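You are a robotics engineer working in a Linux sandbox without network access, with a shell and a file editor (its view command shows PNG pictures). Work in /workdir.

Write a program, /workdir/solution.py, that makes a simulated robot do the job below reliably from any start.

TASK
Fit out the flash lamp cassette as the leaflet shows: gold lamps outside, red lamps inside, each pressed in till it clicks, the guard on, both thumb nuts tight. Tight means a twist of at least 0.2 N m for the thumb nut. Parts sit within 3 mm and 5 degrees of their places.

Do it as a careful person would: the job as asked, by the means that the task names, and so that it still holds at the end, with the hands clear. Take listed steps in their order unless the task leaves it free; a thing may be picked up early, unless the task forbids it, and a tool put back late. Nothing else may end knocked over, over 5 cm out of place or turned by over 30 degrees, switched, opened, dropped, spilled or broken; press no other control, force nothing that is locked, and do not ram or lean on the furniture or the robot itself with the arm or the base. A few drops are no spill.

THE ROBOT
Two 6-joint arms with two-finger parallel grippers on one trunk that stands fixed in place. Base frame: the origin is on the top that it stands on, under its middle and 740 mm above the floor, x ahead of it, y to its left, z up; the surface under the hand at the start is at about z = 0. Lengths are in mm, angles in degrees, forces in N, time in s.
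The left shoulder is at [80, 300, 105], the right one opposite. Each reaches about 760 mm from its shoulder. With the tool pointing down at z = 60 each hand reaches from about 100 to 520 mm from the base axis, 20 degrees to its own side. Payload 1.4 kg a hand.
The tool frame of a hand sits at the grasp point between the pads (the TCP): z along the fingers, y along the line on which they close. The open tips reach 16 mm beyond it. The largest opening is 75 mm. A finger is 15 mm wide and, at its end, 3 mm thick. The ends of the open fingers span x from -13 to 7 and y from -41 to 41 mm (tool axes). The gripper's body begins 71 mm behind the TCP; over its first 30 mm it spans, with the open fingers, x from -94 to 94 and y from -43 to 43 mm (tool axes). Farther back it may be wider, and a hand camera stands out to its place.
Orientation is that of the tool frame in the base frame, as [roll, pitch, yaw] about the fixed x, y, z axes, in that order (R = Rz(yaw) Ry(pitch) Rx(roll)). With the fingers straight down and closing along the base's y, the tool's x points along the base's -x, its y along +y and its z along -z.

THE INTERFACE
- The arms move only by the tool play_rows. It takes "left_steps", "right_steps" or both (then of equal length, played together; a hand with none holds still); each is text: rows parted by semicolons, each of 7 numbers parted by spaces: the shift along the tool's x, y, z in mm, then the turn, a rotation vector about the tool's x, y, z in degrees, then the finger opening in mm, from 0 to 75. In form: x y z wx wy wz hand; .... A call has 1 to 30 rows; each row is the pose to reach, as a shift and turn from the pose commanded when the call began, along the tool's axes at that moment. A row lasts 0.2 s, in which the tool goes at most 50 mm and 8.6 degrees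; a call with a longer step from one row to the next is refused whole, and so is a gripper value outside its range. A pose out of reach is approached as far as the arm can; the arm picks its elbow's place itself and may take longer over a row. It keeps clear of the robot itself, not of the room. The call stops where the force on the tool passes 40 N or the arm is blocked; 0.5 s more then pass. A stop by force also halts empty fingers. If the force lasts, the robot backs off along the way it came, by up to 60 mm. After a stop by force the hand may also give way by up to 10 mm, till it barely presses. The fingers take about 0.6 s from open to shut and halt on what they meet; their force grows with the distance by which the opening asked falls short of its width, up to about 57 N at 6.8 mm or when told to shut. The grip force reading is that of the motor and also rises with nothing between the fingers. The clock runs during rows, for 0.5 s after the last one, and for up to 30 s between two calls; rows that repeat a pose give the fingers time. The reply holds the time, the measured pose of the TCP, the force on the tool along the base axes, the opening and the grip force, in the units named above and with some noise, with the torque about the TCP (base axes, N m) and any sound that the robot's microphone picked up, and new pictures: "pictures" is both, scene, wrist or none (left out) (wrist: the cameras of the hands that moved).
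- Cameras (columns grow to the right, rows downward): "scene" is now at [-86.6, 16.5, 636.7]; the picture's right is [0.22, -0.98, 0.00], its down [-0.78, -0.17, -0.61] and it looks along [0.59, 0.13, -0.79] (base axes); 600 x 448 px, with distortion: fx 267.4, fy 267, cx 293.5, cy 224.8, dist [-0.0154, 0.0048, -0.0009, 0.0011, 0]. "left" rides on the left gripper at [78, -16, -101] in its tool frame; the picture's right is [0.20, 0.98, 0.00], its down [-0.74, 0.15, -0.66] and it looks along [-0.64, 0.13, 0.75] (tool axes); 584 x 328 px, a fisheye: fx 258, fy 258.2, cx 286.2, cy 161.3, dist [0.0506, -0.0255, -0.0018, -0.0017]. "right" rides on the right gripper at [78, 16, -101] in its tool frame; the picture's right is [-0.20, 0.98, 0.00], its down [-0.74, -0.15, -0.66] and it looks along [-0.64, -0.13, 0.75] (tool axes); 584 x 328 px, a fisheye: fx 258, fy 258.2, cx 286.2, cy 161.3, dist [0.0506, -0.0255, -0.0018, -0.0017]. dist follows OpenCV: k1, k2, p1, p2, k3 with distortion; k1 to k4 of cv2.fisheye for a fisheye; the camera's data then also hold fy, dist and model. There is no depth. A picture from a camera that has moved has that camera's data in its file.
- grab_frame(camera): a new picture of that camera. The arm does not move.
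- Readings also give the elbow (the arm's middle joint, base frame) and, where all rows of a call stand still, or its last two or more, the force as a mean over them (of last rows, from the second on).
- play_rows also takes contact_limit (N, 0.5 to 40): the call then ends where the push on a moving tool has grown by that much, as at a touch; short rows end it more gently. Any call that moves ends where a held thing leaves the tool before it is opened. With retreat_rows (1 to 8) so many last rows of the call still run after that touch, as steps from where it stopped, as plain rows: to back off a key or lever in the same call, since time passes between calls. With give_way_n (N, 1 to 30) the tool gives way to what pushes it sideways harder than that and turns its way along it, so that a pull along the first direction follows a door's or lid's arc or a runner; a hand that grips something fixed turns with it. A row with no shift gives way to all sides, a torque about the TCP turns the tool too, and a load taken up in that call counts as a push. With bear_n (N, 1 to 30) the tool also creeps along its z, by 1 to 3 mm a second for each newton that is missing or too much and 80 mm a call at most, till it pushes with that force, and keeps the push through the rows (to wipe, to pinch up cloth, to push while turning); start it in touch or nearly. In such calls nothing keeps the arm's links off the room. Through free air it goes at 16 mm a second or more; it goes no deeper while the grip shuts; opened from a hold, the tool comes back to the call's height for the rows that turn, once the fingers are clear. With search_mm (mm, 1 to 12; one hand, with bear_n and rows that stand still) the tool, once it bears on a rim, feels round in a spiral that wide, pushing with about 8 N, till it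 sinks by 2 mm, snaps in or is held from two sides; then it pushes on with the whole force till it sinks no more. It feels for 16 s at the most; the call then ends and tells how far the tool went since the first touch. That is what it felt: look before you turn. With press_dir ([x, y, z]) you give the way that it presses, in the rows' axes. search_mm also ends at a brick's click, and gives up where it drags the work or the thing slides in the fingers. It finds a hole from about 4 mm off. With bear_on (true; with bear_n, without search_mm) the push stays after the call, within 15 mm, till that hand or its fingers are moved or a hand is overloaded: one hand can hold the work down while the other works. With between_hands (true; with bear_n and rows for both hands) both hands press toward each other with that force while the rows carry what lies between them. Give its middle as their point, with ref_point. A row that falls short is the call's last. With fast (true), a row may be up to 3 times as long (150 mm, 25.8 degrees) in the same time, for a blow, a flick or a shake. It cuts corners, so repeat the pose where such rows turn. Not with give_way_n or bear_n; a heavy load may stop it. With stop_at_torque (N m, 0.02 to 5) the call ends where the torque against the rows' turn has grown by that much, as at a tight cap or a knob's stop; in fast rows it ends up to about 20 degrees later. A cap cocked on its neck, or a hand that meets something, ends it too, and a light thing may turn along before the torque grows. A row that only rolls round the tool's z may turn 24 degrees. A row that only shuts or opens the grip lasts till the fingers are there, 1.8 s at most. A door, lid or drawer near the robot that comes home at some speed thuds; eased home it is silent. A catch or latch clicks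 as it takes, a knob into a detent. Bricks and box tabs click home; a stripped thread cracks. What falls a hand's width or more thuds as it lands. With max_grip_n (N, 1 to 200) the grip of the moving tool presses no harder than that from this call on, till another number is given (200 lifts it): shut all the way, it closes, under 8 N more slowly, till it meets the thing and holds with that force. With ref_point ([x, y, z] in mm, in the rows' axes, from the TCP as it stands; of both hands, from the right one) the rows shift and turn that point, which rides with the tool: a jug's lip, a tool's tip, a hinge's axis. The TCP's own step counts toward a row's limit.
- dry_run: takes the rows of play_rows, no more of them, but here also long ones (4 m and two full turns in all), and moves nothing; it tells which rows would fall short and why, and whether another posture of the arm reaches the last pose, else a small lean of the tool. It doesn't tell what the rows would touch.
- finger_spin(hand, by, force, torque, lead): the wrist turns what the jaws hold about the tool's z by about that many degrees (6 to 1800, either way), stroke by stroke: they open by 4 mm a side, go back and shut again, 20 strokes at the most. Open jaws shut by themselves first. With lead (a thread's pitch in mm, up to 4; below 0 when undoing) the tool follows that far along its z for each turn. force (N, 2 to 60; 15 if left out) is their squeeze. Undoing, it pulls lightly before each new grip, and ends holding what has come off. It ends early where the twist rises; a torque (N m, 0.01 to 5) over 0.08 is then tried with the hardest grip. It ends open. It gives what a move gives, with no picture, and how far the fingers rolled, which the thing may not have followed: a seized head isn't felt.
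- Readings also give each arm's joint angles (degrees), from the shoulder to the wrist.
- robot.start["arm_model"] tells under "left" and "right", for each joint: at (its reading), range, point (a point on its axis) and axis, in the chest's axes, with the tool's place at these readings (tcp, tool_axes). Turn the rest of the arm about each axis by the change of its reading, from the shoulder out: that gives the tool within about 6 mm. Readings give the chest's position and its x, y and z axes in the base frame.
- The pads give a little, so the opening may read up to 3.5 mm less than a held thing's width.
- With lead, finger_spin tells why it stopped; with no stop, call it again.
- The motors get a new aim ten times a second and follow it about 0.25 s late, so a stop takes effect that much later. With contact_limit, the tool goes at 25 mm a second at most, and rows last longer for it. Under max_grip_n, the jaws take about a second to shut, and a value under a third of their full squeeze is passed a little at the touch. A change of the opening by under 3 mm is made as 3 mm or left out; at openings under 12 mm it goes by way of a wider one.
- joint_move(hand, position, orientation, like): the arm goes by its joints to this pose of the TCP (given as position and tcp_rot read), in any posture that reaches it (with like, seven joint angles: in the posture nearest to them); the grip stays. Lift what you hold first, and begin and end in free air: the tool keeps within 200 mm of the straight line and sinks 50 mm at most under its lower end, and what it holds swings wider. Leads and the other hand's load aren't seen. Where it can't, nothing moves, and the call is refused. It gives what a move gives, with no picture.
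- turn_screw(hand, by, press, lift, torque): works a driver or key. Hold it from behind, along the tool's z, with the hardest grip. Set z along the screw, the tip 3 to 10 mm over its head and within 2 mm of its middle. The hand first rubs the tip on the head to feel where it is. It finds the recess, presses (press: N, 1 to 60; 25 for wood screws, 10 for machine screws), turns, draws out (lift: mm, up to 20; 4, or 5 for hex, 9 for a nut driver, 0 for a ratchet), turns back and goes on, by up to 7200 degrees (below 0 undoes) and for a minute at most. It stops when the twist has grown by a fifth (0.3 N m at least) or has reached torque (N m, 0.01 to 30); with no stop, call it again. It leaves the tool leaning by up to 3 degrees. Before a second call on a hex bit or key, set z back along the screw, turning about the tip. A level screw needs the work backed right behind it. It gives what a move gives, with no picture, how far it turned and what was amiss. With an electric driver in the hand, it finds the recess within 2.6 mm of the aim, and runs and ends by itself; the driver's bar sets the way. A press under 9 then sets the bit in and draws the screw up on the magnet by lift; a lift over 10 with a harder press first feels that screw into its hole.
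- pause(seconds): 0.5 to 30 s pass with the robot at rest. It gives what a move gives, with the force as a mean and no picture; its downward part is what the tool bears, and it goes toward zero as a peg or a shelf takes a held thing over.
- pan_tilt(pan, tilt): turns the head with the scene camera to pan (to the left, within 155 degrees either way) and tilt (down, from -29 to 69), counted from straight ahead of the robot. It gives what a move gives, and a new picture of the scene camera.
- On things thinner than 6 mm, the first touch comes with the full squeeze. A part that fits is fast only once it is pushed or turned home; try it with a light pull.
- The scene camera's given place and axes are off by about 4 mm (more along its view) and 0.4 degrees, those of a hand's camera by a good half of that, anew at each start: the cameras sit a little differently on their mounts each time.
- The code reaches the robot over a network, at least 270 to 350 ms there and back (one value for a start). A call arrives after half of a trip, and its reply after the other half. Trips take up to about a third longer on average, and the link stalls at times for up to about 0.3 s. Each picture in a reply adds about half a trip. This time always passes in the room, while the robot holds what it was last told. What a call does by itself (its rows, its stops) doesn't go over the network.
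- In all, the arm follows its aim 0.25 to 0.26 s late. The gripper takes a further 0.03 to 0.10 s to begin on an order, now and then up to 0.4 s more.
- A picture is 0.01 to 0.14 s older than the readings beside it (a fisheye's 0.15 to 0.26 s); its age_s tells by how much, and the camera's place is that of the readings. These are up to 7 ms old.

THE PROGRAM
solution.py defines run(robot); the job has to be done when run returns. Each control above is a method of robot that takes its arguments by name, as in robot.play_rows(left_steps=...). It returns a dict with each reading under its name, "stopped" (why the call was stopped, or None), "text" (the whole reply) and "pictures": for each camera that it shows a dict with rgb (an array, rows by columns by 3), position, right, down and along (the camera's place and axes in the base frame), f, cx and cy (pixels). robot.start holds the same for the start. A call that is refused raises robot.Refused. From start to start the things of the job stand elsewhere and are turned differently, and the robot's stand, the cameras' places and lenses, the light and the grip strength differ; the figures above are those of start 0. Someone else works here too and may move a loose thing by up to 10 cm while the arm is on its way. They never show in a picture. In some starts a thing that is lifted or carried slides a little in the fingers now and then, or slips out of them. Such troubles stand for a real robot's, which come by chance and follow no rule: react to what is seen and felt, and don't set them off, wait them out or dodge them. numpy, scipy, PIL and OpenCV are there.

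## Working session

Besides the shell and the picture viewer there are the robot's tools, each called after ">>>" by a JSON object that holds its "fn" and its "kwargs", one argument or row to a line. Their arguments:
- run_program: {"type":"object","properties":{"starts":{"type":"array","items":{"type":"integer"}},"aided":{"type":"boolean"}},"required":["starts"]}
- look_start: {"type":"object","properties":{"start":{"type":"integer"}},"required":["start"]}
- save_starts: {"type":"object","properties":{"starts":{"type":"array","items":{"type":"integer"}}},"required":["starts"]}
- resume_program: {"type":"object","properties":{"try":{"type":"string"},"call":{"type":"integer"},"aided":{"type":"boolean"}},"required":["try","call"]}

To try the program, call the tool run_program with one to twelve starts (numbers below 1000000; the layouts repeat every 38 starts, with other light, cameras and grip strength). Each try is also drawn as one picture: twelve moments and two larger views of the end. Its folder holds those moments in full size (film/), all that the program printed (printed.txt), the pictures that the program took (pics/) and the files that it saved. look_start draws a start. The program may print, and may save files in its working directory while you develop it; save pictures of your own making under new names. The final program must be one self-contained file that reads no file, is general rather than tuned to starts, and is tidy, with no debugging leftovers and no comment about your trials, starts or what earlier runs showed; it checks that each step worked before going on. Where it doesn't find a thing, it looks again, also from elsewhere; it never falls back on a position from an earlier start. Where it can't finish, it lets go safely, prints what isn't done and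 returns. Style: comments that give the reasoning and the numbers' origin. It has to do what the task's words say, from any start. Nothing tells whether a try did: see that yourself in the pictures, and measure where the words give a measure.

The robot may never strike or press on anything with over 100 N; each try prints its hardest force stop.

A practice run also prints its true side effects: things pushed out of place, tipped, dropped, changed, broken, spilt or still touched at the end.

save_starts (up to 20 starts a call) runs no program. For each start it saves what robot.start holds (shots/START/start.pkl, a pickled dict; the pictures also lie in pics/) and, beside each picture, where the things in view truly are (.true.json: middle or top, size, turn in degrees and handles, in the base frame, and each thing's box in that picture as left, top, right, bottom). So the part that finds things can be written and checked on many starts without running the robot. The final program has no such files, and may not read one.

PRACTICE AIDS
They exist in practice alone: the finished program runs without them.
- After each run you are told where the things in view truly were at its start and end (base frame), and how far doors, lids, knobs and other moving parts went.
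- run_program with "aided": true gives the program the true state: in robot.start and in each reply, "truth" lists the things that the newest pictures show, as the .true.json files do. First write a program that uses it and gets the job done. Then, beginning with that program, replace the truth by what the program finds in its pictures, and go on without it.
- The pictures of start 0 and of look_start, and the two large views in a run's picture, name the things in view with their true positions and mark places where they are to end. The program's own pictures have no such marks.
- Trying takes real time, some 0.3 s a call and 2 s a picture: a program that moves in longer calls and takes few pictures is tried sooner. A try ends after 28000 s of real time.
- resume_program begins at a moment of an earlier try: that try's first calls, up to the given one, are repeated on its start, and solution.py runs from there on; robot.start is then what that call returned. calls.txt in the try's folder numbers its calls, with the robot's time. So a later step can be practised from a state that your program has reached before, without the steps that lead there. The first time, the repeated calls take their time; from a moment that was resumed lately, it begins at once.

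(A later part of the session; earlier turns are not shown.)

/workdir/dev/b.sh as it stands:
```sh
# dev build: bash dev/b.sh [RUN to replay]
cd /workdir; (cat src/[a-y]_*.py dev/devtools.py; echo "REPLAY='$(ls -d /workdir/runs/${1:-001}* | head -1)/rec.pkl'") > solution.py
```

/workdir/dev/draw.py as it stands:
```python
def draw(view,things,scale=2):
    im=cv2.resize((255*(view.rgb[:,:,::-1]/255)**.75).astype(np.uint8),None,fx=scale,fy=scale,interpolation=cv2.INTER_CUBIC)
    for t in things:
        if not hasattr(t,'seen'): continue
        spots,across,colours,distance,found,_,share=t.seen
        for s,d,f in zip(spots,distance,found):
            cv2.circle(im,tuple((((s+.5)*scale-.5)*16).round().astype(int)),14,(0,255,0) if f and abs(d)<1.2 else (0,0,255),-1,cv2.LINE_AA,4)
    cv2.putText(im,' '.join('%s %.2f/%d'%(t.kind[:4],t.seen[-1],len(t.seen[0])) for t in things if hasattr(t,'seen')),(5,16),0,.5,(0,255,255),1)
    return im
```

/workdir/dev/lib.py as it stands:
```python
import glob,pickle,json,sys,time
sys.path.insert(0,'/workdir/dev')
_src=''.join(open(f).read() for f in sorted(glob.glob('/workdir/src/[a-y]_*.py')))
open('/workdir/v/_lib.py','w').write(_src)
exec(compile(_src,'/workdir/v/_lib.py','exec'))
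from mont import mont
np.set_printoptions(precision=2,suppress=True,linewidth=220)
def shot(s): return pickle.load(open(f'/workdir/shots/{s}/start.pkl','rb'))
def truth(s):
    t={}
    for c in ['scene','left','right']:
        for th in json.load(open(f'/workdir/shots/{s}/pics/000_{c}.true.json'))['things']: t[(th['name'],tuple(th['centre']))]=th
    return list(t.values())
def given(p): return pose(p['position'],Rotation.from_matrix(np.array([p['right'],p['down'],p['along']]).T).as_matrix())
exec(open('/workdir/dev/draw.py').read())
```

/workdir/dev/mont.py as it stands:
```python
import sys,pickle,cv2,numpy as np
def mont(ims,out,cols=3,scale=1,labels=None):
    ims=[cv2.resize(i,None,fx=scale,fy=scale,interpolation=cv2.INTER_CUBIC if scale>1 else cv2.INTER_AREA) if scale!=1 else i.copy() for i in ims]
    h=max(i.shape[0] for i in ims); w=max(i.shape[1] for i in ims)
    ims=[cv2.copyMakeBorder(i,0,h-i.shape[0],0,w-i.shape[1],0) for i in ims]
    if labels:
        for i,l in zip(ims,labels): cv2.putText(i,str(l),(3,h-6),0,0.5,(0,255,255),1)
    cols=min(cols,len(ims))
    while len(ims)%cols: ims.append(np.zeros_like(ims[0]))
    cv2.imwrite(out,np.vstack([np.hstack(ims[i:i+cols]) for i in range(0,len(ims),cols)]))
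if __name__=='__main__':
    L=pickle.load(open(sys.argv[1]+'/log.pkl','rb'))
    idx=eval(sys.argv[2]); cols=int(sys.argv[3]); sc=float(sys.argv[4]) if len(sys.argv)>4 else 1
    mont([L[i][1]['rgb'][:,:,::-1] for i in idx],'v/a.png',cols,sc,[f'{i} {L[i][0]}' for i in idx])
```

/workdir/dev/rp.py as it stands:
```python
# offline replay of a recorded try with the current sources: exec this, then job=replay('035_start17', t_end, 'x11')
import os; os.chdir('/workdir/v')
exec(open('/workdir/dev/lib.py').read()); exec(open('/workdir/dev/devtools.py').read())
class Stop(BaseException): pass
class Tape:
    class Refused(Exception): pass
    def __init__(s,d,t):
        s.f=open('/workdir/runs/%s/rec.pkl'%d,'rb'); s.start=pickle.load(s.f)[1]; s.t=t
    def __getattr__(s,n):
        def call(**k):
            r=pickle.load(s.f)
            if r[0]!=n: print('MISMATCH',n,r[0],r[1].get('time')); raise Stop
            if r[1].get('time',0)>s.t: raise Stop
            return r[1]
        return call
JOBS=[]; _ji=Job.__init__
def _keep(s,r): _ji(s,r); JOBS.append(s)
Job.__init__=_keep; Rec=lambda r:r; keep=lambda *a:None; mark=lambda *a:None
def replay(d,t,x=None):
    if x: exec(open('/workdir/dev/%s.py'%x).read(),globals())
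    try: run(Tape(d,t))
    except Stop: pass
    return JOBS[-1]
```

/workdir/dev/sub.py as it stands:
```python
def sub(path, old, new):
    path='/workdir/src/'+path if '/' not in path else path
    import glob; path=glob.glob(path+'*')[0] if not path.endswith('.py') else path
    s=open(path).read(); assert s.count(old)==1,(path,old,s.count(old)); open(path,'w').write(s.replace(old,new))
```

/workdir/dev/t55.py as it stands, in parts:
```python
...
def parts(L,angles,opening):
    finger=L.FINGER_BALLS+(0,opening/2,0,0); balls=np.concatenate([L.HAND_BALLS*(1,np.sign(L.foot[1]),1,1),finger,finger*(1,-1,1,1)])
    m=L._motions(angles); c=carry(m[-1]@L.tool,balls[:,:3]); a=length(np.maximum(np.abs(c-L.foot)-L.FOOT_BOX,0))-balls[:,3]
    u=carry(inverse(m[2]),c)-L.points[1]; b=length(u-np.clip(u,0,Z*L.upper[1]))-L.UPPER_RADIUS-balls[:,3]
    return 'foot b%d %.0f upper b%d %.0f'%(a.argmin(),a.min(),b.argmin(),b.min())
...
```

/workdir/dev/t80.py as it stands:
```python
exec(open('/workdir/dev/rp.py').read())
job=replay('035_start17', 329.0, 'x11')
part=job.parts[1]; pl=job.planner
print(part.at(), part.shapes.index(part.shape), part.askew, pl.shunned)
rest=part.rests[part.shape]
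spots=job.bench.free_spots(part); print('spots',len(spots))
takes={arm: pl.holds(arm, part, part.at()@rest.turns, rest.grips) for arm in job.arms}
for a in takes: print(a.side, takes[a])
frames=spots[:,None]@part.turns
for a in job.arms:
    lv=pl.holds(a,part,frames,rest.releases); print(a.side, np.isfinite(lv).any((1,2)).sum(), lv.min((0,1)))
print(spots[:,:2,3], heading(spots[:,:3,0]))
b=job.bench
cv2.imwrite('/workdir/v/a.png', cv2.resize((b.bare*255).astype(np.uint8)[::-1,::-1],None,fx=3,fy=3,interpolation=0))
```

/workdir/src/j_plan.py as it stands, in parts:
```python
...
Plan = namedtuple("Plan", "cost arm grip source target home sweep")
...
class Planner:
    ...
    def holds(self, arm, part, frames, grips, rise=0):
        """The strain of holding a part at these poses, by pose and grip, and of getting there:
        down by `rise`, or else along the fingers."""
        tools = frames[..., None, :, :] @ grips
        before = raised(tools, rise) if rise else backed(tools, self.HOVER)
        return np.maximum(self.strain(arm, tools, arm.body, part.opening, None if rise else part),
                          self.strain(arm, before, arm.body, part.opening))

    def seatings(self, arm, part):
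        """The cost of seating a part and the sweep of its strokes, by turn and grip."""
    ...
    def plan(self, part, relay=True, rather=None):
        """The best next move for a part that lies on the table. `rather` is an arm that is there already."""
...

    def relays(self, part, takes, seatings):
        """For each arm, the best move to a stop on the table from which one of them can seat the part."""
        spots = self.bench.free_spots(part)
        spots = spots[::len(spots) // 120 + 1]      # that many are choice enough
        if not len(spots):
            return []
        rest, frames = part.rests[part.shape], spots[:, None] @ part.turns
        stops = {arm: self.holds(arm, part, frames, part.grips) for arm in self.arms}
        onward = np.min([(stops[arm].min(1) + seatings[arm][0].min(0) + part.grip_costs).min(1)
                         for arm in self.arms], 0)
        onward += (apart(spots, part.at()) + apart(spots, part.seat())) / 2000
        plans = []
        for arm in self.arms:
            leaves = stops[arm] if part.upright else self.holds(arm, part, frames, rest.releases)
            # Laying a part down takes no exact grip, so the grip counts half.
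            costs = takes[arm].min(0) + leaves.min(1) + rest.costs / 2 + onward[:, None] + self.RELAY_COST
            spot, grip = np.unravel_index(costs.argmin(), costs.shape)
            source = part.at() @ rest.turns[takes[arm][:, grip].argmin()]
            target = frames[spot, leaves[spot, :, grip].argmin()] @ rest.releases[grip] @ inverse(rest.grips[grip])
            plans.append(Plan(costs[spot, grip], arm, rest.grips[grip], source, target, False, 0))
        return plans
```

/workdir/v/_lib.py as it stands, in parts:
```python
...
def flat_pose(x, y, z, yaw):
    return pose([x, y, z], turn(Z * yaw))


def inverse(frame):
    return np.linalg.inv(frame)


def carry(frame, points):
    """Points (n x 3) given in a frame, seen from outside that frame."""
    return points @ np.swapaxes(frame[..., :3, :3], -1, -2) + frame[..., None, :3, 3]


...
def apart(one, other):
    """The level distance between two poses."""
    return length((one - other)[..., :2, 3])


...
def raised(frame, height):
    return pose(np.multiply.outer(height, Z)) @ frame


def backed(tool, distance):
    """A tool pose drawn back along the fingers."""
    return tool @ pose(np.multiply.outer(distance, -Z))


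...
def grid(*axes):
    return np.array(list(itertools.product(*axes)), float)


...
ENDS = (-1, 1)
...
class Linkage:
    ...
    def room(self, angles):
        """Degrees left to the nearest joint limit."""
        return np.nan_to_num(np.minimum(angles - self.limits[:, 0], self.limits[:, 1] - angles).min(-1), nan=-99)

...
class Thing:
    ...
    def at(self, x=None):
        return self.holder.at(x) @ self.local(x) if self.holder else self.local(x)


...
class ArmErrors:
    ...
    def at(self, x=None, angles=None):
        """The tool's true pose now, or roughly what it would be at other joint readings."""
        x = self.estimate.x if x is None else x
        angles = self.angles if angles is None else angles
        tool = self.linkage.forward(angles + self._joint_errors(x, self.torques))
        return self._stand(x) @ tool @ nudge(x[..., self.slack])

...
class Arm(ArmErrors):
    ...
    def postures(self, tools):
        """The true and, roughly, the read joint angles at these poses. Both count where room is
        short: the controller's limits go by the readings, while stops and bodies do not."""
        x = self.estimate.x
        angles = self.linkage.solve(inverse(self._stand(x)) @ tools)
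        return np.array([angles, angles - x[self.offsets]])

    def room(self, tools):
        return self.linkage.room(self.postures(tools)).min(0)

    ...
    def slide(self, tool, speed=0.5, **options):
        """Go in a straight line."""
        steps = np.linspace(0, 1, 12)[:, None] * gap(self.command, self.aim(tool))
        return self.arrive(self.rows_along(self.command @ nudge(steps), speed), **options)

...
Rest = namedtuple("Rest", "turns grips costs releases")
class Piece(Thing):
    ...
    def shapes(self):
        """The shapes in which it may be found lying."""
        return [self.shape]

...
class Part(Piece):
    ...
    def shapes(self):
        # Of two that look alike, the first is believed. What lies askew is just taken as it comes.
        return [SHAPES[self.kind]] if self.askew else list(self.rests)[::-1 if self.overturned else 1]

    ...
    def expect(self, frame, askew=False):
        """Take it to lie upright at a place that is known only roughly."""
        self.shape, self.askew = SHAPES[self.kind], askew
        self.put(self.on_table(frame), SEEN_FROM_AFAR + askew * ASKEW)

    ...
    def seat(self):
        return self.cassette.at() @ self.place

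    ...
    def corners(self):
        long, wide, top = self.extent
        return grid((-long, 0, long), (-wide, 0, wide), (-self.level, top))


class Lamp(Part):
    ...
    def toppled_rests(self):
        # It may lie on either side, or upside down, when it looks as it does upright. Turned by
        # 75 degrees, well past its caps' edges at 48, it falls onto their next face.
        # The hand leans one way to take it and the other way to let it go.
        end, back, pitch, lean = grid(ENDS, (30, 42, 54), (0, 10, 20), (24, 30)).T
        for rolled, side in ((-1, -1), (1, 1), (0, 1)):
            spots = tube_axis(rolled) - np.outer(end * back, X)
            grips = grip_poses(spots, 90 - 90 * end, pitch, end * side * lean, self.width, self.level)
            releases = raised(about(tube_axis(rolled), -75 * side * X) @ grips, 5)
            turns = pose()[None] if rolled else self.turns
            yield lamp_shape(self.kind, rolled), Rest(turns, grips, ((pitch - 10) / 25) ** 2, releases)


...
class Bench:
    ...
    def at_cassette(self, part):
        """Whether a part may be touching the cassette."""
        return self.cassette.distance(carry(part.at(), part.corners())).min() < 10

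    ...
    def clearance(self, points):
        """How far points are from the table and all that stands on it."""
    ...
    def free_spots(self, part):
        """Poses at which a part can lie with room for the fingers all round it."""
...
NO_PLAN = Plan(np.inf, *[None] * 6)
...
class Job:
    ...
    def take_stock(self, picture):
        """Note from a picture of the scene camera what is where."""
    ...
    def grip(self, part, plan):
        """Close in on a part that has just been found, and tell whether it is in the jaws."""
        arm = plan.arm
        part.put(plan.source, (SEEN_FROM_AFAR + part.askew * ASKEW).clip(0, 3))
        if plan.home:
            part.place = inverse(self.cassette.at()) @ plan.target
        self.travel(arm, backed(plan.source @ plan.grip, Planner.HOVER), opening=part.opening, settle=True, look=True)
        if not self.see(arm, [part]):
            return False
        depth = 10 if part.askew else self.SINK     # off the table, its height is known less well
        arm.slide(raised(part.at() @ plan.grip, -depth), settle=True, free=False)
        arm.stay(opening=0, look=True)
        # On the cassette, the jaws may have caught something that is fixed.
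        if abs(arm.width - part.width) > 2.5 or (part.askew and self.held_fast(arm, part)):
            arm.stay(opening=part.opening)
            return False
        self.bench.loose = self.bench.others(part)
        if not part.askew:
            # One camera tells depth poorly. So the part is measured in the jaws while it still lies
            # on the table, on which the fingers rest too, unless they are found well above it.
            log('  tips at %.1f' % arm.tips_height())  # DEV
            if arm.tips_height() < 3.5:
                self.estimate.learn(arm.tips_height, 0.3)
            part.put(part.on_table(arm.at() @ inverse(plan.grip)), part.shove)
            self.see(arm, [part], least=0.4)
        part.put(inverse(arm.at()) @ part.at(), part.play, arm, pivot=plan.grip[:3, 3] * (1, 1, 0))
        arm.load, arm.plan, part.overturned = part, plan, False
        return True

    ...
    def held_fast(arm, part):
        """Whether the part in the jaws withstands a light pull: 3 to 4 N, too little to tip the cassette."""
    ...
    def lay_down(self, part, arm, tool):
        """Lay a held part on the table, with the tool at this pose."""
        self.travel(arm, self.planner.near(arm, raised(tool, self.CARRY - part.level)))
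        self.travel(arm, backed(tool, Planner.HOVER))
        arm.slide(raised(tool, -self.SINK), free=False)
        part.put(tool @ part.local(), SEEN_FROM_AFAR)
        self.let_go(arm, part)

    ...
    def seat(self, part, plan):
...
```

```bash
cd /workdir; cat >> dev/t80.py <<'E'
arm=job.arms[1]; tools=(part.at()@rest.turns)[:,None]@rest.grips; tools=tools[0]
print(arm.linkage.limits)
for t in tools[::3]:
    p=arm.postures(t); print(t[:3,2], p[0], p[1], arm.room(t), arm.room(backed(t,25)), b.clearance(carry(t,arm.body)).min())
E
OMP_NUM_THREADS=1 python3 dev/t80.py 2>&1 | tail -19
```

```text
  90. 105.  90. 105.  90. 105.  90.  90.  75.   0. 165.  90.  90.  90.  90.  90.  90.  15.   0. 165.  15.   0.  15.   0. 165.  15.   0. 165.]
[[-148.  173.]
 [ -88.  118.]
 [  28.  175.]
 [ -88.   88.]
 [   2.  178.]
 [-118.  118.]]
[-0.4  0.  -0.9] [-1.8 44.  73.1 87.3 90.7 88.9] [-4.2 44.7 72.9 87.6 88.  86.8] 0.38189649569636686 -6.096587710616319 50.22907663131326
[-0.5 -0.2 -0.9] [ 2.4 51.7 60.8 98.3 98.7 92.5] [-0.1 52.4 60.6 98.6 96.  90.5] -10.61022438805017 -18.538063630949537 52.179949508053426
[-0.4  0.  -0.9] [-0.1 43.9 73.2 87.3 90.  90.4] [-2.5 44.6 72.9 87.6 87.3 88.3] 0.39610240807297714 -6.080078720487123 51.05428296254374
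[-0.5 -0.2 -0.9] [ 3.9 52.  60.3 98.7 97.9 93.9] [ 1.5 52.7 60.1 99.  95.2 91.8] -11.012478824799913 -19.029770722462416 53.005155839283844
[-0.4  0.  -0.9] [ 1.5 44.  73.1 87.3 89.3 91.9] [-0.9 44.7 72.8 87.6 86.6 89.8] 0.36698714907912233 -6.114285033708995 51.879489293774185
[-0.5 -0.2 -0.9] [ 5.5 52.4 59.6 99.2 97.1 95.2] [ 3.1 53.1 59.4 99.5 94.4 93.2] -11.475598113384976 -19.611860293103092 53.83036217051435
[-0.4  0.  -0.9] [  1.7  44.   73.   87.4  89.2 -88. ] [ -0.7  44.7  72.8  87.6  86.6 -90. ] 0.36207689429026857 -6.120043526875904 65.87188788964323
[-0.5  0.2 -0.9] [ -2.5  51.6  61.   98.1  81.1 -91.7] [ -4.9  52.3  60.8  98.4  78.5 -93.7] -10.403965789655444 -18.294811585963927 57.719618073972995
[-0.4  0.  -0.9] [  0.   43.9  73.2  87.3  89.9 -89.5] [ -2.4  44.6  72.9  87.6  87.2 -91.5] 0.3953509884161974 -6.0809663889255035 65.87070840070014
[-0.5  0.2 -0.9] [ -4.   51.8  60.6  98.5  81.9 -93. ] [ -6.5  52.5  60.4  98.8  79.3 -95.1] -10.78013603520057 -18.74763599804733 57.7184385850299
[-0.4  0.  -0.9] [ -1.6  44.   73.1  87.3  90.6 -91. ] [ -4.   44.7  72.9  87.6  87.9 -93. ] 0.38529280886409367 -6.0926199106590815 65.86952891175704
[-0.5  0.2 -0.9] [ -5.6  52.1  60.   98.9  82.7 -94.4] [ -8.   52.8  59.8  99.2  80.1 -96.4] -11.215834641084342 -19.28733475371034 57.71725909608681
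```

```bash
cd /workdir; grep -n "\[ 7[89][0-9]\.\|\[ 80[0-9]\." runs/035_start1/log.txt | cut -c1-220; n=$(grep -n "\[ 78[0-9]\." runs/035_start1/log.txt | head -1 | cut -d: -f1); sed -n "$((n-12)),$((n+3))p" runs/035_start1/log.txt | cut -c1-220
```

```text
503:  [ 780.4] l 14 [239.8 339.5  45. ] F [ 0.1 -1.2  0.2] w 29.5 g 0 tw 0.03    
505:  [ 784.1] l 13 [242.2 336.6  16.7] F [-0.3 -0.3  5.3] w 29.4 g 0 tw 0.01    
506:  [ 785.8] l  3 [247.2 338.1  16.4] F [0.3 0.1 4.5] w 10.8 g 54 tw -0.01    
507:  [ 789.2] l 12 [245.2 338.6  25.5] F [ 0.2  0.2 -0.8] w 10.8 g 52 tw -0.02    
508:  [ 791.1] l  5 [242.1 343.5  46.4] F [ 0.1 -1.2 -1.7] w 10.8 g 53 tw 0.02    
509:  [ 793.0] l  5 [241.7 343.7 101.3] F [ 0.3 -0.5 -1.8] w 10.8 g 53 tw 0.02    
510:  [ 795.9] l 10 [223.7 199.8  94.8] F [ 2.2 -0.5  0.5] w 10.8 g 53 tw 0.05    
511:  [ 797.8] l  5 [224.4 201.6  43.7] F [-1.  -0.7  1.2] w 10.8 g 52 tw 0.01    
512:  [ 799.5] l  5 [222.6 201.   16. ] F [-2.8 -0.8 17.5] w 10.8 g 53 tw -0.01  stopped in row 5 (left hand): the force on the tool passed its limit at 40 N (the readings  
514:  [ 802.7] l 12 [221.3 201.7  25.4] F [ 0.3  0.5 -0.9] w 10.8 g 54 tw -0.02    
515:  [ 804.6] l  5 [221.  204.7  47.4] F [-0.5 -0.6 -1.8] w 10.8 g 53 tw 0.01    
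516:  [ 806.5] l  5 [220.4 204.6  95.9] F [ 0.3  0.1 -1.9] w 10.8 g 53 tw -0.01    
DROPPED gold [169.4 -56.   22.   85. ] at [314.3 307.6] [([270.0, 290.0, 20.0], -71.0, 174), ([401.0, 215.0, 24.0], -94.0, 0), ([439.0, 213.0, 24.0], -94.0, 0), ([363.0, 217.0, 24.0], 87.0, 0), ([472.0, -88.0, 9.0], -121
  [ 772.1] l  5 [257.4 404.9 135.4] F [ 1.1 -0.6  0.3] w 75.0 g 0 tw -0.00    
  pic 079 see cass 0.85/214 | cass [401 215  27]/-93/0 err [-7.   6.3 -0.4]
find gold 0.77 shape 0 56
find gold 0.79 shape 0 59
find gold 0.78 shape 0 58
find gold 0.02 shape 0 -86
find gold 0.15 shape 0 -42
  pic 080 find gold 0.77/102 | gold [270 290  20]/-71/174 err [-9.   0.8 -3. ]
  askew [225.2 381.4   6.  296.8 200.3  28. ]
  [ 774.6] l  3 [257.3 404.8 135.1] F [1.2 0.2 0.6] w 29.5 g 0 tw 0.04    
PLAN gold left RELAY cost 1.8 TOPPLED [ 0.1 -0.2 -1. ] [-0.  -0.1 -1. ] [261.  290.8] -> [200. 160.]
  [ 780.4] l 14 [239.8 339.5  45. ] F [ 0.1 -1.2  0.2] w 29.5 g 0 tw 0.03    
  pic 081 see gold 0.92/178 | gold [270 290  20]/-71/174 err [-10.5   1.8  -1.1]
  [ 784.1] l 13 [242.2 336.6  16.7] F [-0.3 -0.3  5.3] w 29.4 g 0 tw 0.01    
  [ 785.8] l  3 [247.2 338.1  16.4] F [0.3 0.1 4.5] w 10.8 g 54 tw -0.01    
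```

```bash
cd /workdir; rm -rf v/src_035; cp -r src v/src_035; cat dev/sub.py; cat > dev/e1.py <<'E'
exec(open('/workdir/dev/sub.py').read())
s=open('/workdir/src/j_plan.py').read()
i=s.index('    def relays(self')
s=s[:i]+'''    def relays(self, part, takes, seatings):
        """For each arm, the best move to a stop on the table from which one of them can seat the part.
        A toppled part may also be moved just as it lies, to where one of them can right it."""
        spots = self.bench.free_spots(part)
        spots = spots[::len(spots) // 120 + 1]      # that many are choice enough
        if not len(spots):
            return []
        rest, frames = part.rests[part.shape], spots[:, None] @ part.turns
        detours = (apart(frames, part.at()) + apart(frames, part.seat())) / 2000 + self.RELAY_COST
        # Working back from the seat: what the rest of the way costs once it is held, by arm and grip.
        ahead = {arm: seatings[arm][0].min(0) + part.grip_costs for arm in self.arms}
        plans = []
        for next_grips, releases in [(part.grips, rest.releases)] + [(rest.grips, rest.grips)] * (not part.upright):
            stops = {arm: self.holds(arm, part, frames, next_grips) for arm in self.arms}
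            onward = np.min([stops[arm] + ahead[arm] for arm in self.arms], (0, 3))
            if next_grips is part.grips:
                onward = onward.min(1, keepdims=True)       # once upright, it can be taken at any of its turns
            for arm in self.arms:
                leaves = stops[arm] if releases is next_grips else self.holds(arm, part, frames, releases)
                # Laying a part down takes no exact grip, so the grip counts half.
                costs = leaves + (onward + detours)[..., None] + rest.costs / 2
                ahead[arm] = costs.min((0, 1))
                costs += takes[arm].min(0)
                spot, turned, grip = np.unravel_index(costs.argmin(), costs.shape)
                source = part.at() @ rest.turns[takes[arm][:, grip].argmin()]
                target = frames[spot, turned] @ releases[grip] @ inverse(rest.grips[grip])
                plans.append(Plan(costs.min(), arm, rest.grips[grip], source, target, False, 0))
        return plans
'''
open('/workdir/src/j_plan.py','w').write(s)
sub('h_','''        # The hand leans one way to take it and the other way to let it go.
        end, back, pitch, lean = grid(ENDS, (30, 42, 54), (0, 10, 20), (24, 30)).T''','''        # The hand leans one way to take it and the other way to let it go. With less than 20 degrees
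        # of lean, the table is in the way of that: such grips serve only to move it as it lies.
        end, back, pitch, lean = grid(ENDS, (30, 54), (0, 10, 20, 30), (-30, -15, 0, 20, 25, 30)).T''')
sub('h_','''Rest(turns, grips, ((pitch - 10) / 25) ** 2, releases)''','''Rest(turns, grips, ((pitch - 10) / 25) ** 2 + (lean / 60) ** 2, releases)''')
sub('k_','''        arm.slide(raised(tool, -self.SINK), free=False)''','''        arm.slide(raised(tool, -self.SINK), speed=0.25, free=False)''')
sub('k_','''        arm.slide(raised(part.at() @ plan.grip, -depth), settle=True, free=False)''','''        arm.slide(raised(part.at() @ plan.grip, -depth), speed=0.25, settle=True, free=False)''')
E
python3 dev/e1.py; grep -h " g [3-9][0-9] " runs/03[0-5]*/log.txt | grep -o "w [0-9.]*" | sort -k2 -n | uniq -c | awk '{printf "%s:%s ",$3,$1}'
```

```text
def sub(path, old, new):
    path='/workdir/src/'+path if '/' not in path else path
    import glob; path=glob.glob(path+'*')[0] if not path.endswith('.py') else path
    s=open(path).read(); assert s.count(old)==1,(path,old,s.count(old)); open(path,'w').write(s.replace(old,new))
:1890 0.0:7 0.00:257 0.01:510 0.02:401 0.03:321 0.04:202 0.05:149 0.06:93 0.07:59 0.08:51 0.09:36 0.10:31 0.11:19 0.12:15 0.13:10 0.14:16 0.15:6 0.16:9 0.17:5 0.18:6 0.19:12 0.20:7 0.21:8 0.22:6 0.23:5 0.24:5 0.25:6 0.26:7 0.27:5 0.28:6 0.29:8 0.30:12 0.31:12 0.32:8 0.33:8 0.34:5 0.35:4 0.36:9 0.37:8 0.38:7 0.39:3 0.40:4 0.41:4 0.42:7 0.43:3 0.44:4 0.45:2 0.46:5 0.47:1 0.48:3 0.49:4 0.51:1 0.52:1 0.57:1 2:1 3:2 4:2 5:5 5.1:1 6:12 7:18 8:2 9.3:6 9.4:5 9.5:1 10:1 10.0:7 10.2:11 10.3:3 10.4:13 10.5:63 10.6:153 10.7:525 10.8:571 10.9:647 11.0:220 11.1:118 11.2:316 11.3:84 13.6:113 13.7:193 13.8:18 13.9:4 14.1:1 14.2:1 14.5:1 25.0:1 25.1:3 25.2:250 25.3:102 25.4:114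 25.5:87 25.6:167 25.7:79 25.8:143 25.9:147 26.0:42 26.3:2 26.6:5 27.0:1 27.3:10 28.3:1 
```

```bash
cd /workdir; cat > dev/e1.py <<'E'
exec(open('/workdir/dev/sub.py').read())
sub('h_','''With less than 20 degrees
        # of lean, the table is in the way of that: such grips serve only to move it as it lies.
        end, back, pitch, lean = grid(ENDS, (30, 54), (0, 10, 20, 30), (-30, -15, 0, 20, 25, 30)).T''','''With less than 15 degrees
        # of lean, the table is in the way of that: such grips serve only to move it as it lies.
        end, back, pitch, lean = grid(ENDS, (30, 54), (0, 10, 20, 30), (-30, -15, 0, 15, 24, 30)).T''')
sub('h_','''((pitch - 10) / 25) ** 2 + (lean / 60) ** 2, releases)''','''((pitch - 10) / 25) ** 2, releases)''')
sub('k_','''        # On the cassette, the jaws may have caught something that is fixed.
        if abs(arm.width - part.width) > 2.5 or (part.askew and self.held_fast(arm, part)):''','''        # A part that sits cocked in the jaws reads too wide. On the cassette, they may have caught something fixed.
        if not -2.5 < arm.width - part.width < 1.3 or (part.askew and self.held_fast(arm, part)):''')
E
python3 dev/e1.py; cat > dev/t81.py <<'E'
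exec(open('/workdir/dev/lib.py').read())
import subprocess
# how many toppled poses have a plan, on the benches of some starts
class R:
    class Refused(Exception): pass
def log(*a): pass
rng=np.random.default_rng(0)
for s in (0,3,17,12):
    r=R(); r.start=shot(s); job=Job(r); job.take_stock(r.start['pictures']['scene'])
    for part in (job.parts[0], job.parts[6]):
        res=[]; t0=time.time()
        for k in range(14):
            while True:
                x,y=rng.uniform(180,640),rng.uniform(-420,480)
                part.expect(flat_pose(x,y,0,rng.uniform(0,360)))
                if job.bench.clearance(carry(part.at(),part.corners())+[0,0,60]).min()>10 and not job.bench.at_cassette(part): break
            job.bench.loose=[l for l in job.bench.loose if apart(l.frame,part.at())>0]
            up=job.planner.plan(part).cost
            part.shape=part.shapes[rng.integers(1,len(part.shapes))]
            p=job.planner.plan(part)
            plain = p is not NO_PLAN and abs(p.target[2,2])>.999
            res.append('%.1f/%.1f%s'%(up,p.cost,'P' if plain else ''))
        print(s,part.kind,' '.join(res),'%.1fs each'%((time.time()-t0)/14))
E
OMP_NUM_THREADS=1 python3 dev/t81.py
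```

```text
0 red 2.2/2.2 2.4/2.8 2.3/2.4 1.9/2.2 2.3/2.3 2.3/2.3 2.3/2.3 2.3/2.8 0.5/2.5 1.6/2.6 1.6/2.2 2.6/2.3 0.7/2.6 1.6/2.4 2.5s each
0 nut 3.4/4.2 2.9/2.3 2.3/2.3 1.3/3.9P 0.5/3.9P 0.5/2.2 1.8/2.2 0.7/2.2 1.3/4.2 3.4/inf 0.5/3.9P 2.2/2.3 0.5/2.1 2.2/2.2 6.2s each
3 red 0.5/2.4 1.6/3.0 2.9/2.3 1.1/2.5 1.1/2.3 0.5/2.3 0.5/2.1 0.5/2.1 0.6/2.3 2.5/4.3 0.6/2.3 0.5/2.1 1.2/2.3 1.0/2.5 1.7s each
3 nut 4.3/6.2P 1.4/4.0P 1.2/inf 0.6/3.8P 1.0/4.1 3.9/5.9P 4.4/5.0 4.4/4.5 4.3/4.3 2.5/2.5 0.6/4.2 3.0/inf 3.4/inf 4.4/6.2P 4.7s each
17 red 0.6/2.3 2.5/4.2 1.4/4.4P 0.8/2.2 2.5/4.3 2.3/2.8 0.5/2.3 2.2/3.8 2.0/4.0 0.7/2.3 1.0/2.3 0.5/2.5 0.5/2.4 0.6/2.7 1.5s each
17 nut 1.0/2.6 1.0/2.7 1.3/2.7 1.8/inf 1.5/3.1 3.3/4.8 1.3/4.0 1.0/2.6 1.0/2.7 3.3/4.7 3.3/4.8 3.3/4.8 3.3/4.8 1.0/2.7 4.3s each
12 red 0.7/2.4 1.1/2.4 0.5/4.2P 0.5/2.5 0.5/2.5 0.8/2.3 0.5/2.4 0.5/2.2 0.5/2.4 0.5/2.5 0.5/2.4 1.3/3.3 0.8/2.5 0.8/3.7 1.6s each
12 nut 0.5/5.8P 0.5/2.6 0.7/4.1P 0.5/2.6 0.6/2.3 0.5/3.7 0.9/inf 0.5/3.7P 0.6/2.3 0.6/2.2 1.4/4.2P 0.6/2.3 1.6/2.3 0.6/3.9 6.4s each
```

```bash
cd /workdir; grep -n " 32[0-9]\.\| 33[0-9]\." runs/035_start17/calls.txt | cut -c1-150; bash dev/b.sh 035_start17 && cat dev/x11.py >> solution.py; OMP_NUM_THREADS=1 timeout 560 python3 dev/fake2.py 2>&1 | tail -5
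```

```text
122:122 320.9 s play_rows
123:123 322.2 s pan_tilt
124:124 327.0 s play_rows
125:125 329.4 s play_rows
126:126 339.5 s play_rows
33 ok calls 222 time 677 pics 86 clear (-6, 326) room (2, 286.5) cpu 3
34 ok calls 248 time 733 pics 99 clear (8, 314) room (5, 32.3) cpu 6
35 ok calls 222 time 671 pics 86 clear (10, 28) room (6, 21.5) cpu 3
36 ok calls 223 time 678 pics 86 clear (-3, 321) room (4, 3.1) cpu 3
37 ok calls 222 time 673 pics 86 clear (8, 531) room (2, 3.1) cpu 3
```

>>> {"fn": "resume_program", "kwargs": {
  "try": "035_start17",
  "call": 125,
  "aided": true
}}

```text
start 17: the program ran to its end; ended at 1462 s after 415 calls; force stops 0; side effects: none; picture: runs/036_start17/film.png
truly, at the start (base frame, mm): lamp cassette middle [259.0, -47.0, 27.0], turned -178.0 degrees; lamp guard middle [418.0, 340.0, 10.0], turned -108.0 degrees; quartz lamp middle [433.0, -305.0, 9.0], turned -86.0 degrees; quartz lamp middle [192.0, -371.0, 9.0], turned 126.0 degrees; quartz lamp middle [321.0, -326.0, 9.0], turned -77.0 degrees; quartz lamp middle [641.0, -254.0, 9.0], turned -113.0 degrees; quartz lamp middle [488.0, -1.0, 9.0], turned -79.0 degrees; thumb nut middle [215.0, 382.0, 9.0], turned 152.0 degrees; thumb nut middle [156.0, 112.0, 9.0], turned 131.0 degrees; leaflet middle [691.0, 118.0, 133.0], turned -86.0 degrees; terminal block middle [666.0, 559.0, 12.0], turned 95.0 degrees; terminal block middle [666.0, -558.0, 12.0], turned 98.0 degrees; terminal block middle [718.0, -550.0, 12.0], turned 91.0 degrees; terminal block middle [719.0, 565.0, 12.0], turned 92.0 degrees; parts bin middle [719.0, 560.0, 38.0], turned -86.0 degrees; parts bin middle [719.0, -560.0, 38.0], turned -86.0 degrees
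truly, at the end (base frame, mm): lamp cassette middle [259.0, -47.0, 27.0], turned -178.0 degrees; lamp guard middle [259.0, -47.0, 50.0], turned 2.0 degrees; quartz lamp middle [261.0, -123.0, 24.0], turned 2.0 degrees; quartz lamp middle [260.0, -85.0, 24.0], turned -178.0 degrees; quartz lamp middle [259.0, -47.0, 24.0], turned 2.0 degrees; quartz lamp middle [258.0, -9.0, 24.0], turned -178.0 degrees; quartz lamp middle [257.0, 29.0, 24.0], turned 2.0 degrees; thumb nut middle [334.0, -44.0, 42.0], turned -54.0 degrees; thumb nut middle [134.0, -51.0, 53.0], turned -84.0 degrees; terminal block middle [666.0, 559.0, 12.0], turned 95.0 degrees
Trying again: the red lamp has not clicked in.
Trying again: the red lamp has slipped out of the fingers.
Trying again: the guard has slipped out of the fingers.
Trying again: no thumb nut was found within reach.
Trying again: no thumb nut was found within reach.
```

```bash
cd /workdir; grep -n "PLAN\|DONE\|TROUBLE\|DROPPED\|STOPPED\|live\|MISMATCH" runs/036_start17/log.txt | cut -c1-170
```

```text
46:PLAN red right RELAY cost 1.7 TOPPLED [-0.3 -0.4 -0.9] [ 0.7  0.  -0.7] [ 193.3 -370.4] -> [ 301.9 -399.5]
75:PLAN red right RELAY cost 1.7 TOPPLED [-0.3 -0.3 -0.9] [ 0.8  0.  -0.6] [ 304.5 -403.8] -> [ 400.5 -359.9]
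104:PLAN red right home cost 0.0 {'_pitch': 10.0, '_roll': 0.0, '_back': 42.0} [ 406.2 -364.7] -> [252.7 -43.9] 0.0
141:TROUBLE the red lamp has not clicked in
164:PLAN red right RELAY cost 1.7 TOPPLED [ 0.4 -0.1 -0.9] [ 0.8  0.2 -0.6] [ 401.6 -358.2] -> [ 401.9 -300. ]
187:PLAN red right home cost 0.0 {'_pitch': 10.0, '_roll': 0.0, '_back': 42.0} [ 319.9 -321.5] -> [251.3 -43.2] 0.0
225:DONE red lamp
232:--- live from here
234:PLAN red right RELAY cost 2.1 TOPPLED [-0.3  0.  -1. ] [ 0.8 -0.4 -0.5] [ 402.1 -301.1] -> [ 340.4 -280.3]
257:PLAN red right home cost 0.0 {'_pitch': 10.0, '_roll': 0.0, '_back': 42.0} [ 343.3 -280.4] -> [253.4 -80.6] 0.0
272:DROPPED red [19.2 14.8 23.2 85. ] at [ 248.7 -104.2] [([434.0, -305.0, 9.0], -87.0, 0), ([249.0, -106.0, 25.0], -153.0, 53), ([259.0, -47.0, 24.0], 2.0, 0), ([641.0, 
287:PLAN red left RELAY cost 3.7 TOPPLED [ 0.3 -0.1 -0.9] [ 0.3 -0.1 -1. ] [ 243.4 -101.1] -> [ 260. -200.]
308:PLAN red right home cost 0.0 {'_pitch': 10.0, '_roll': 0.0, '_back': 42.0} [ 255.9 -210. ] -> [253.5 -80.9] 0.0
349:DONE red lamp
357:PLAN red right home cost 2.4 {'_pitch': 20.0, '_roll': -12.0, '_back': 30.0} [ 636.3 -239.3] -> [248.4  -4.7] 0.0
372:DROPPED red [167.5  57.3  -2.3  85. ] at [ 209.2 -176.2] [([434.0, -305.0, 9.0], -87.0, 0), ([260.0, -85.0, 24.0], -178.0, 0), ([259.0, -47.0, 24.0], 2.0, 0), ([214.0
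383:PLAN red right home cost 0.4 {'_pitch': 10.0, '_roll': 6.0, '_back': 30.0} [ 209.3 -178.2] -> [248.3  -4.9] 0.0
391:TROUBLE the red lamp has slipped out of the fingers
404:PLAN red right home cost 0.2 {'_pitch': 5.0, '_roll': 6.0, '_back': 42.0} [ 201.  -182.3] -> [248.1  -4.8] 0.0
434:DONE red lamp
442:PLAN gold right home cost 0.0 {'_pitch': 10.0, '_roll': 0.0, '_back': 42.0} [ 432.9 -295.6] -> [ 255.4 -119. ] 0.0
457:DROPPED gold [ 33.1 -13.9 -48.   85. ] at [ 222.8 -130. ] [([228.0, -137.0, 27.0], 134.0, 23), ([260.0, -85.0, 24.0], -178.0, 0), ([259.0, -47.0, 24.0], 2.0, 0), ([25
468:PLAN gold right RELAY cost 2.8 TOPPLED [-0.   0.3 -1. ] [ 0.1 -0.1 -1. ] [ 219.4 -132. ] -> [ 240. -220.]
479:PLAN gold right RELAY cost 2.0 TOPPLED [ 0.   0.3 -1. ] [ 0.1  0.  -1. ] [ 223.4 -135.1] -> [ 240. -220.]
500:PLAN gold right home cost 0.0 {'_pitch': 10.0, '_roll': 0.0, '_back': 42.0} [ 241.3 -222. ] -> [ 255.2 -118.8] 0.0
536:DONE gold lamp
544:PLAN gold left home cost 1.3 {'_pitch': 10.0, '_roll': 0.0, '_back': 42.0} [477.1   7.8] -> [245.5  33. ] 0.0
566:PLAN gold left home cost 1.2 {'_pitch': 10.0, '_roll': 0.0, '_back': 42.0} [475.5  14.1] -> [245.5  33. ] 0.0
597:DONE gold lamp
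606:PLAN guard left home cost 2.0 {'_pitch': 6.0, '_roll': 0.0, '_back': 0.0} [397.6 348.8] -> [250.3 -42.7] 0.0
621:DROPPED guard [71.4 25.4 17.6 85. ] at [193.9   8.3] [([205.0, 6.0, 48.0], -161.0, 2)] time 959.1
638:PLAN guard right RELAY cost 4.3 TOPPLED [-0.1  0.1 -1. ] [-0.   0.1 -1. ] [194.5   8.3] -> [ 340. -300.]
657:PLAN guard right RELAY cost 3.8 TOPPLED [-0.1  0.1 -1. ] [ 0.   0.1 -1. ] [194.5   8.4] -> [ 340. -300.]
665:TROUBLE the guard has slipped out of the fingers
681:PLAN guard right RELAY cost 4.3 TOPPLED [ 0.   0.1 -1. ] [ 0.   0.1 -1. ] [228.8 -19.3] -> [ 340. -300.]
700:PLAN guard right RELAY cost 3.8 TOPPLED [ 0.   0.1 -1. ] [ 0.   0.1 -1. ] [229.3 -19.6] -> [ 340. -300.]
721:PLAN guard right home cost 2.0 {'_pitch': 6.0, '_roll': 0.0, '_back': 0.0} [ 338.5 -300.3] -> [250.1 -42.7] 0.0
749:DONE guard
764:PLAN nut right home cost 1.2 {'_pitch': 15.0} [143.9 112.6] -> [125.6 -50.5] 120.0
889:DONE thumb nut
897:PLAN nut left home cost 1.2 {'_pitch': 15.0} [195.  384.2] -> [374.4 -35.8] 160.0
912:DROPPED nut [14.1 15.7  0.  85. ] at [354.3 -36.9] [([334.0, -44.0, 42.0], -54.0, 178), ([134.0, -51.0, 53.0], -84.0, 0)] time 1383.4
939:TROUBLE no thumb nut was found within reach
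964:TROUBLE no thumb nut was found within reach
965:STOPPED
```

View /workdir/runs/036_start17/film.png

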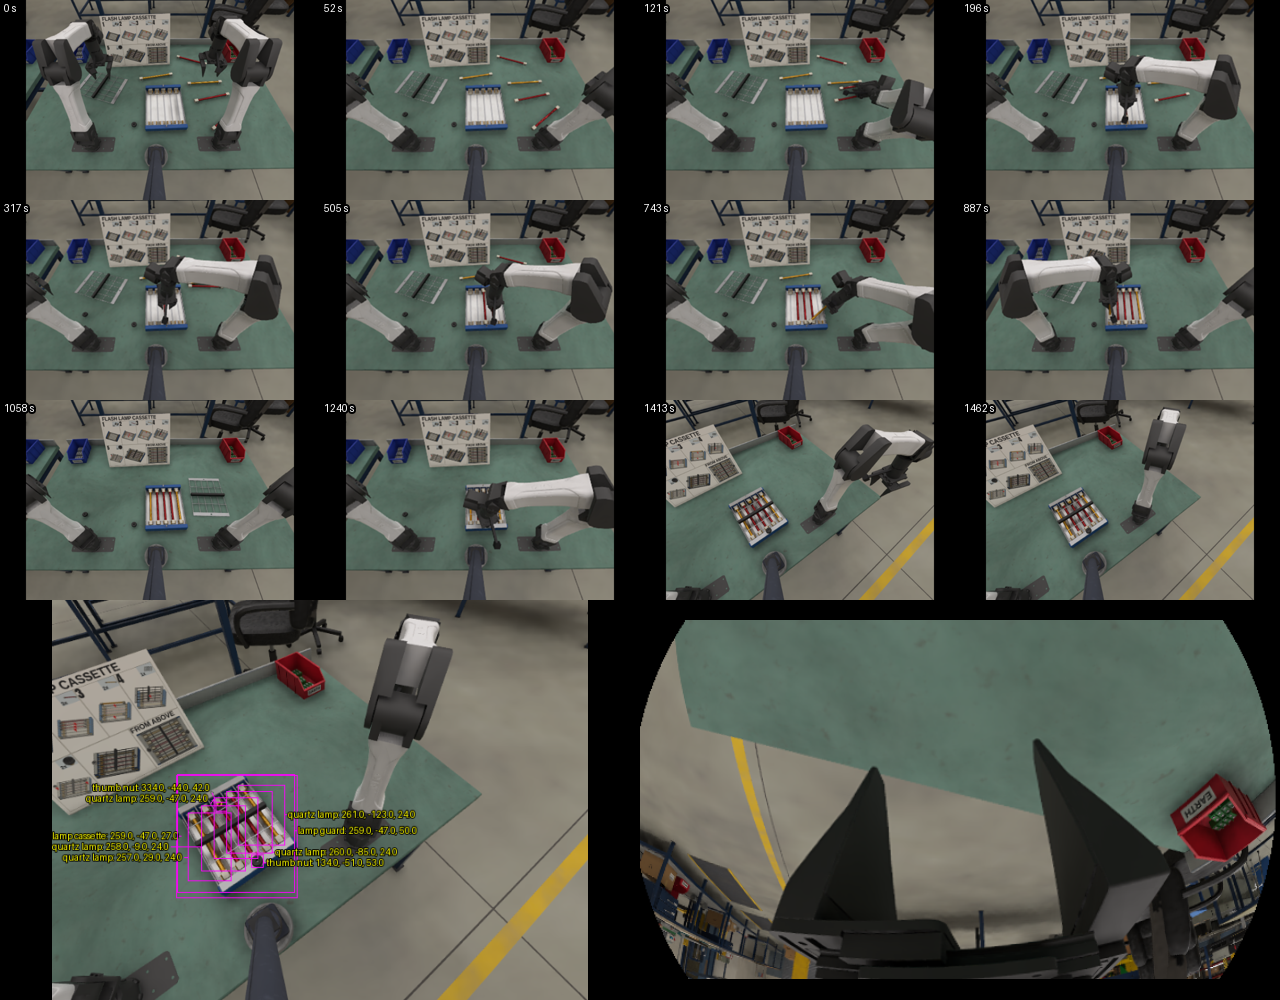

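```bash
cd /workdir; sed -n '383,393p;638,668p' runs/036_start17/log.txt | cut -c1-200; for d in runs/*/; do if [ -f $d/log.txt ]; then n=$(grep -c "TROUBLE.*slipped" $d/log.txt); [ $n -gt 0 ] && echo $d $(grep "TROUBLE.*slipped" $d/log.txt | cut -c13-22 | tr '\n' ','); else grep -H "slipped" $d/printed.txt; fi; done
```

```text
PLAN red right home cost 0.4 {'_pitch': 10.0, '_roll': 6.0, '_back': 30.0} [ 209.3 -178.2] -> [248.3  -4.9] 0.0
  [ 597.5] r 14 [ 169.9 -182.8   42.3] F [-0.2 -0.8 -0.8] w 30.4 g 0 tw -0.00    
  pic 064 see red 0.98/166 | red [ 214 -180    9]/179/0 err [-4.6  2.1 -0. ]
  [ 601.5] r 14 [ 175.  -179.    18.6] F [0.1 0.  4.7] w 30.4 g 0 tw 0.04    
  [ 603.1] r  3 [ 175.1 -179.4   18.1] F [ 0.1 -0.1  4. ] w 11.0 g 51 tw 0.05    
  tips at -0.3
  pic 065 see red 0.98/88 | red [ 214 -180    9]/179/0 err [-5.   2.1  0. ]
  [ 605.4] r  5 [ 169.9 -183.4   40.4] F [ 0.1  0.1 -2. ] w 0.0 g 35 tw -0.01  stopped in row 5 (right hand): the held thing left the tool; the commanded pose is now the  
TROUBLE the red lamp has slipped out of the fingers
  [ 607.1] r  3 [ 169.9 -183.5   40.3] F [ 0.1 -0.   0.3] w 30.0 g 0 tw -0.00    
  [ 608.9] r  5 [ 166.3 -186.7   63.7] F [-0.5 -0.9 -1.4] w 30.0 g 0 tw -0.01    
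PLAN guard right RELAY cost 4.3 TOPPLED [-0.1  0.1 -1. ] [-0.   0.1 -1. ] [194.5   8.3] -> [ 340. -300.]
  [ 970.3] l 19 [211.6 537.3 132.5] F [0.3 0.  0.5] w 39.5 g 0 tw -0.02    
  [ 976.0] r 24 [210.4 -64.6 171.3] F [-0.3 -1.1 -1.3] w 74.9 g 0 tw -0.00    
  pic 108 see cass 0.70/195 | cass [259 -47  27]/-178/0 err [-8.8  4.5 -0.2]
find guard 0.90 shape 0 204
find guard 0.90 shape 0 204
find guard 0.90 shape 0 202
find guard 0.89 shape 0 202
find guard 0.89 shape 0 198
find guard 0.78 shape 0 145
find guard 0.88 shape 0 192
find guard 0.76 shape 0 137
find guard 0.89 shape 0 198
find guard 0.87 shape 0 188
find guard 0.77 shape 0 143
find guard 0.72 shape 0 107
  pic 109 find guar 0.89/254 | guar [205   6  48]/-161/2 err [-10.2   2.4  -0.2]
  askew [311.   53.6  34.3  78.  -36.8  41.3]
  [ 979.3] r  3 [210.3 -65.2 171.5] F [-0.6 -1.2 -1.3] w 39.9 g 0 tw 0.00    
PLAN guard right RELAY cost 3.8 TOPPLED [-0.1  0.1 -1. ] [ 0.   0.1 -1. ] [194.5   8.4] -> [ 340. -300.]
  [ 984.3] r 14 [198.4   1.6  79.7] F [-0.6 -0.2 -0.4] w 39.9 g 0 tw 0.03    
  pic 110 see guar 0.91/432 | guar [205   6  48]/-161/2 err [-9.8  2.7 -0.4]
  [ 988.5] r 15 [197.5   4.5  48.6] F [0.5 1.4 2. ] w 39.9 g 0 tw -0.06    
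  [ 990.2] r  3 [196.3   3.8  48.4] F [-0.6 -0.9  1.6] w 13.7 g 51 tw 0.05    
  [ 992.2] r  5 [195.    1.6  64.9] F [ 0.1 -0.1 -5. ] w 13.7 g 51 tw 0.01    
  [ 994.0] r  4 [194.7   1.6  93.5] F [-0.9 -2.  -4. ] w 13.7 g 51 tw -0.04    
  [ 995.6] r 11 [293.6 -91.1 104.3] F [-0.2  0.7 -1. ] w 0.0 g 39 tw -0.04  stopped in row 4 (right hand): the held thing left the tool; the commanded pose is now the  
TROUBLE the guard has slipped out of the fingers
  [1001.7] r 23 [ 236.5 -541.9  131.7] F [ 0.1  0.5 -0.8] w 0.0 g 39 tw 0.01    
  [1006.6] l 20 [265.   -9.1 131.7] F [-1.6  1.7 -0.7] w 74.9 g 0 tw 0.01    
  pic 111 see cass 0.51/255 | cass [259 -47  27]/-178/0 err [-8.8  4.3 -0.3]
runs/020_start0/ red lamp h,
runs/022_start0/ guard has ,
runs/022_start6/ red lamp h,
runs/023_start12/ gold lamp ,
runs/026_start10/ red lamp h,
runs/026_start21/ gold lamp ,
runs/029_start21/ red lamp h,
runs/032_start31/ gold lamp ,
runs/033_start101//printed.txt:Trying again: the red lamp has slipped out of the fingers.
runs/033_start107//printed.txt:Trying again: the red lamp has slipped out of the fingers.
runs/033_start109//printed.txt:Trying again: the red lamp has slipped out of the fingers.
runs/033_start109//printed.txt:Trying again: the red lamp has slipped out of the fingers.
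runs/034_start12/ red lamp h,gold lamp ,
runs/035_start17/ red lamp h,
runs/036_start17/ red lamp h,guard has ,
```

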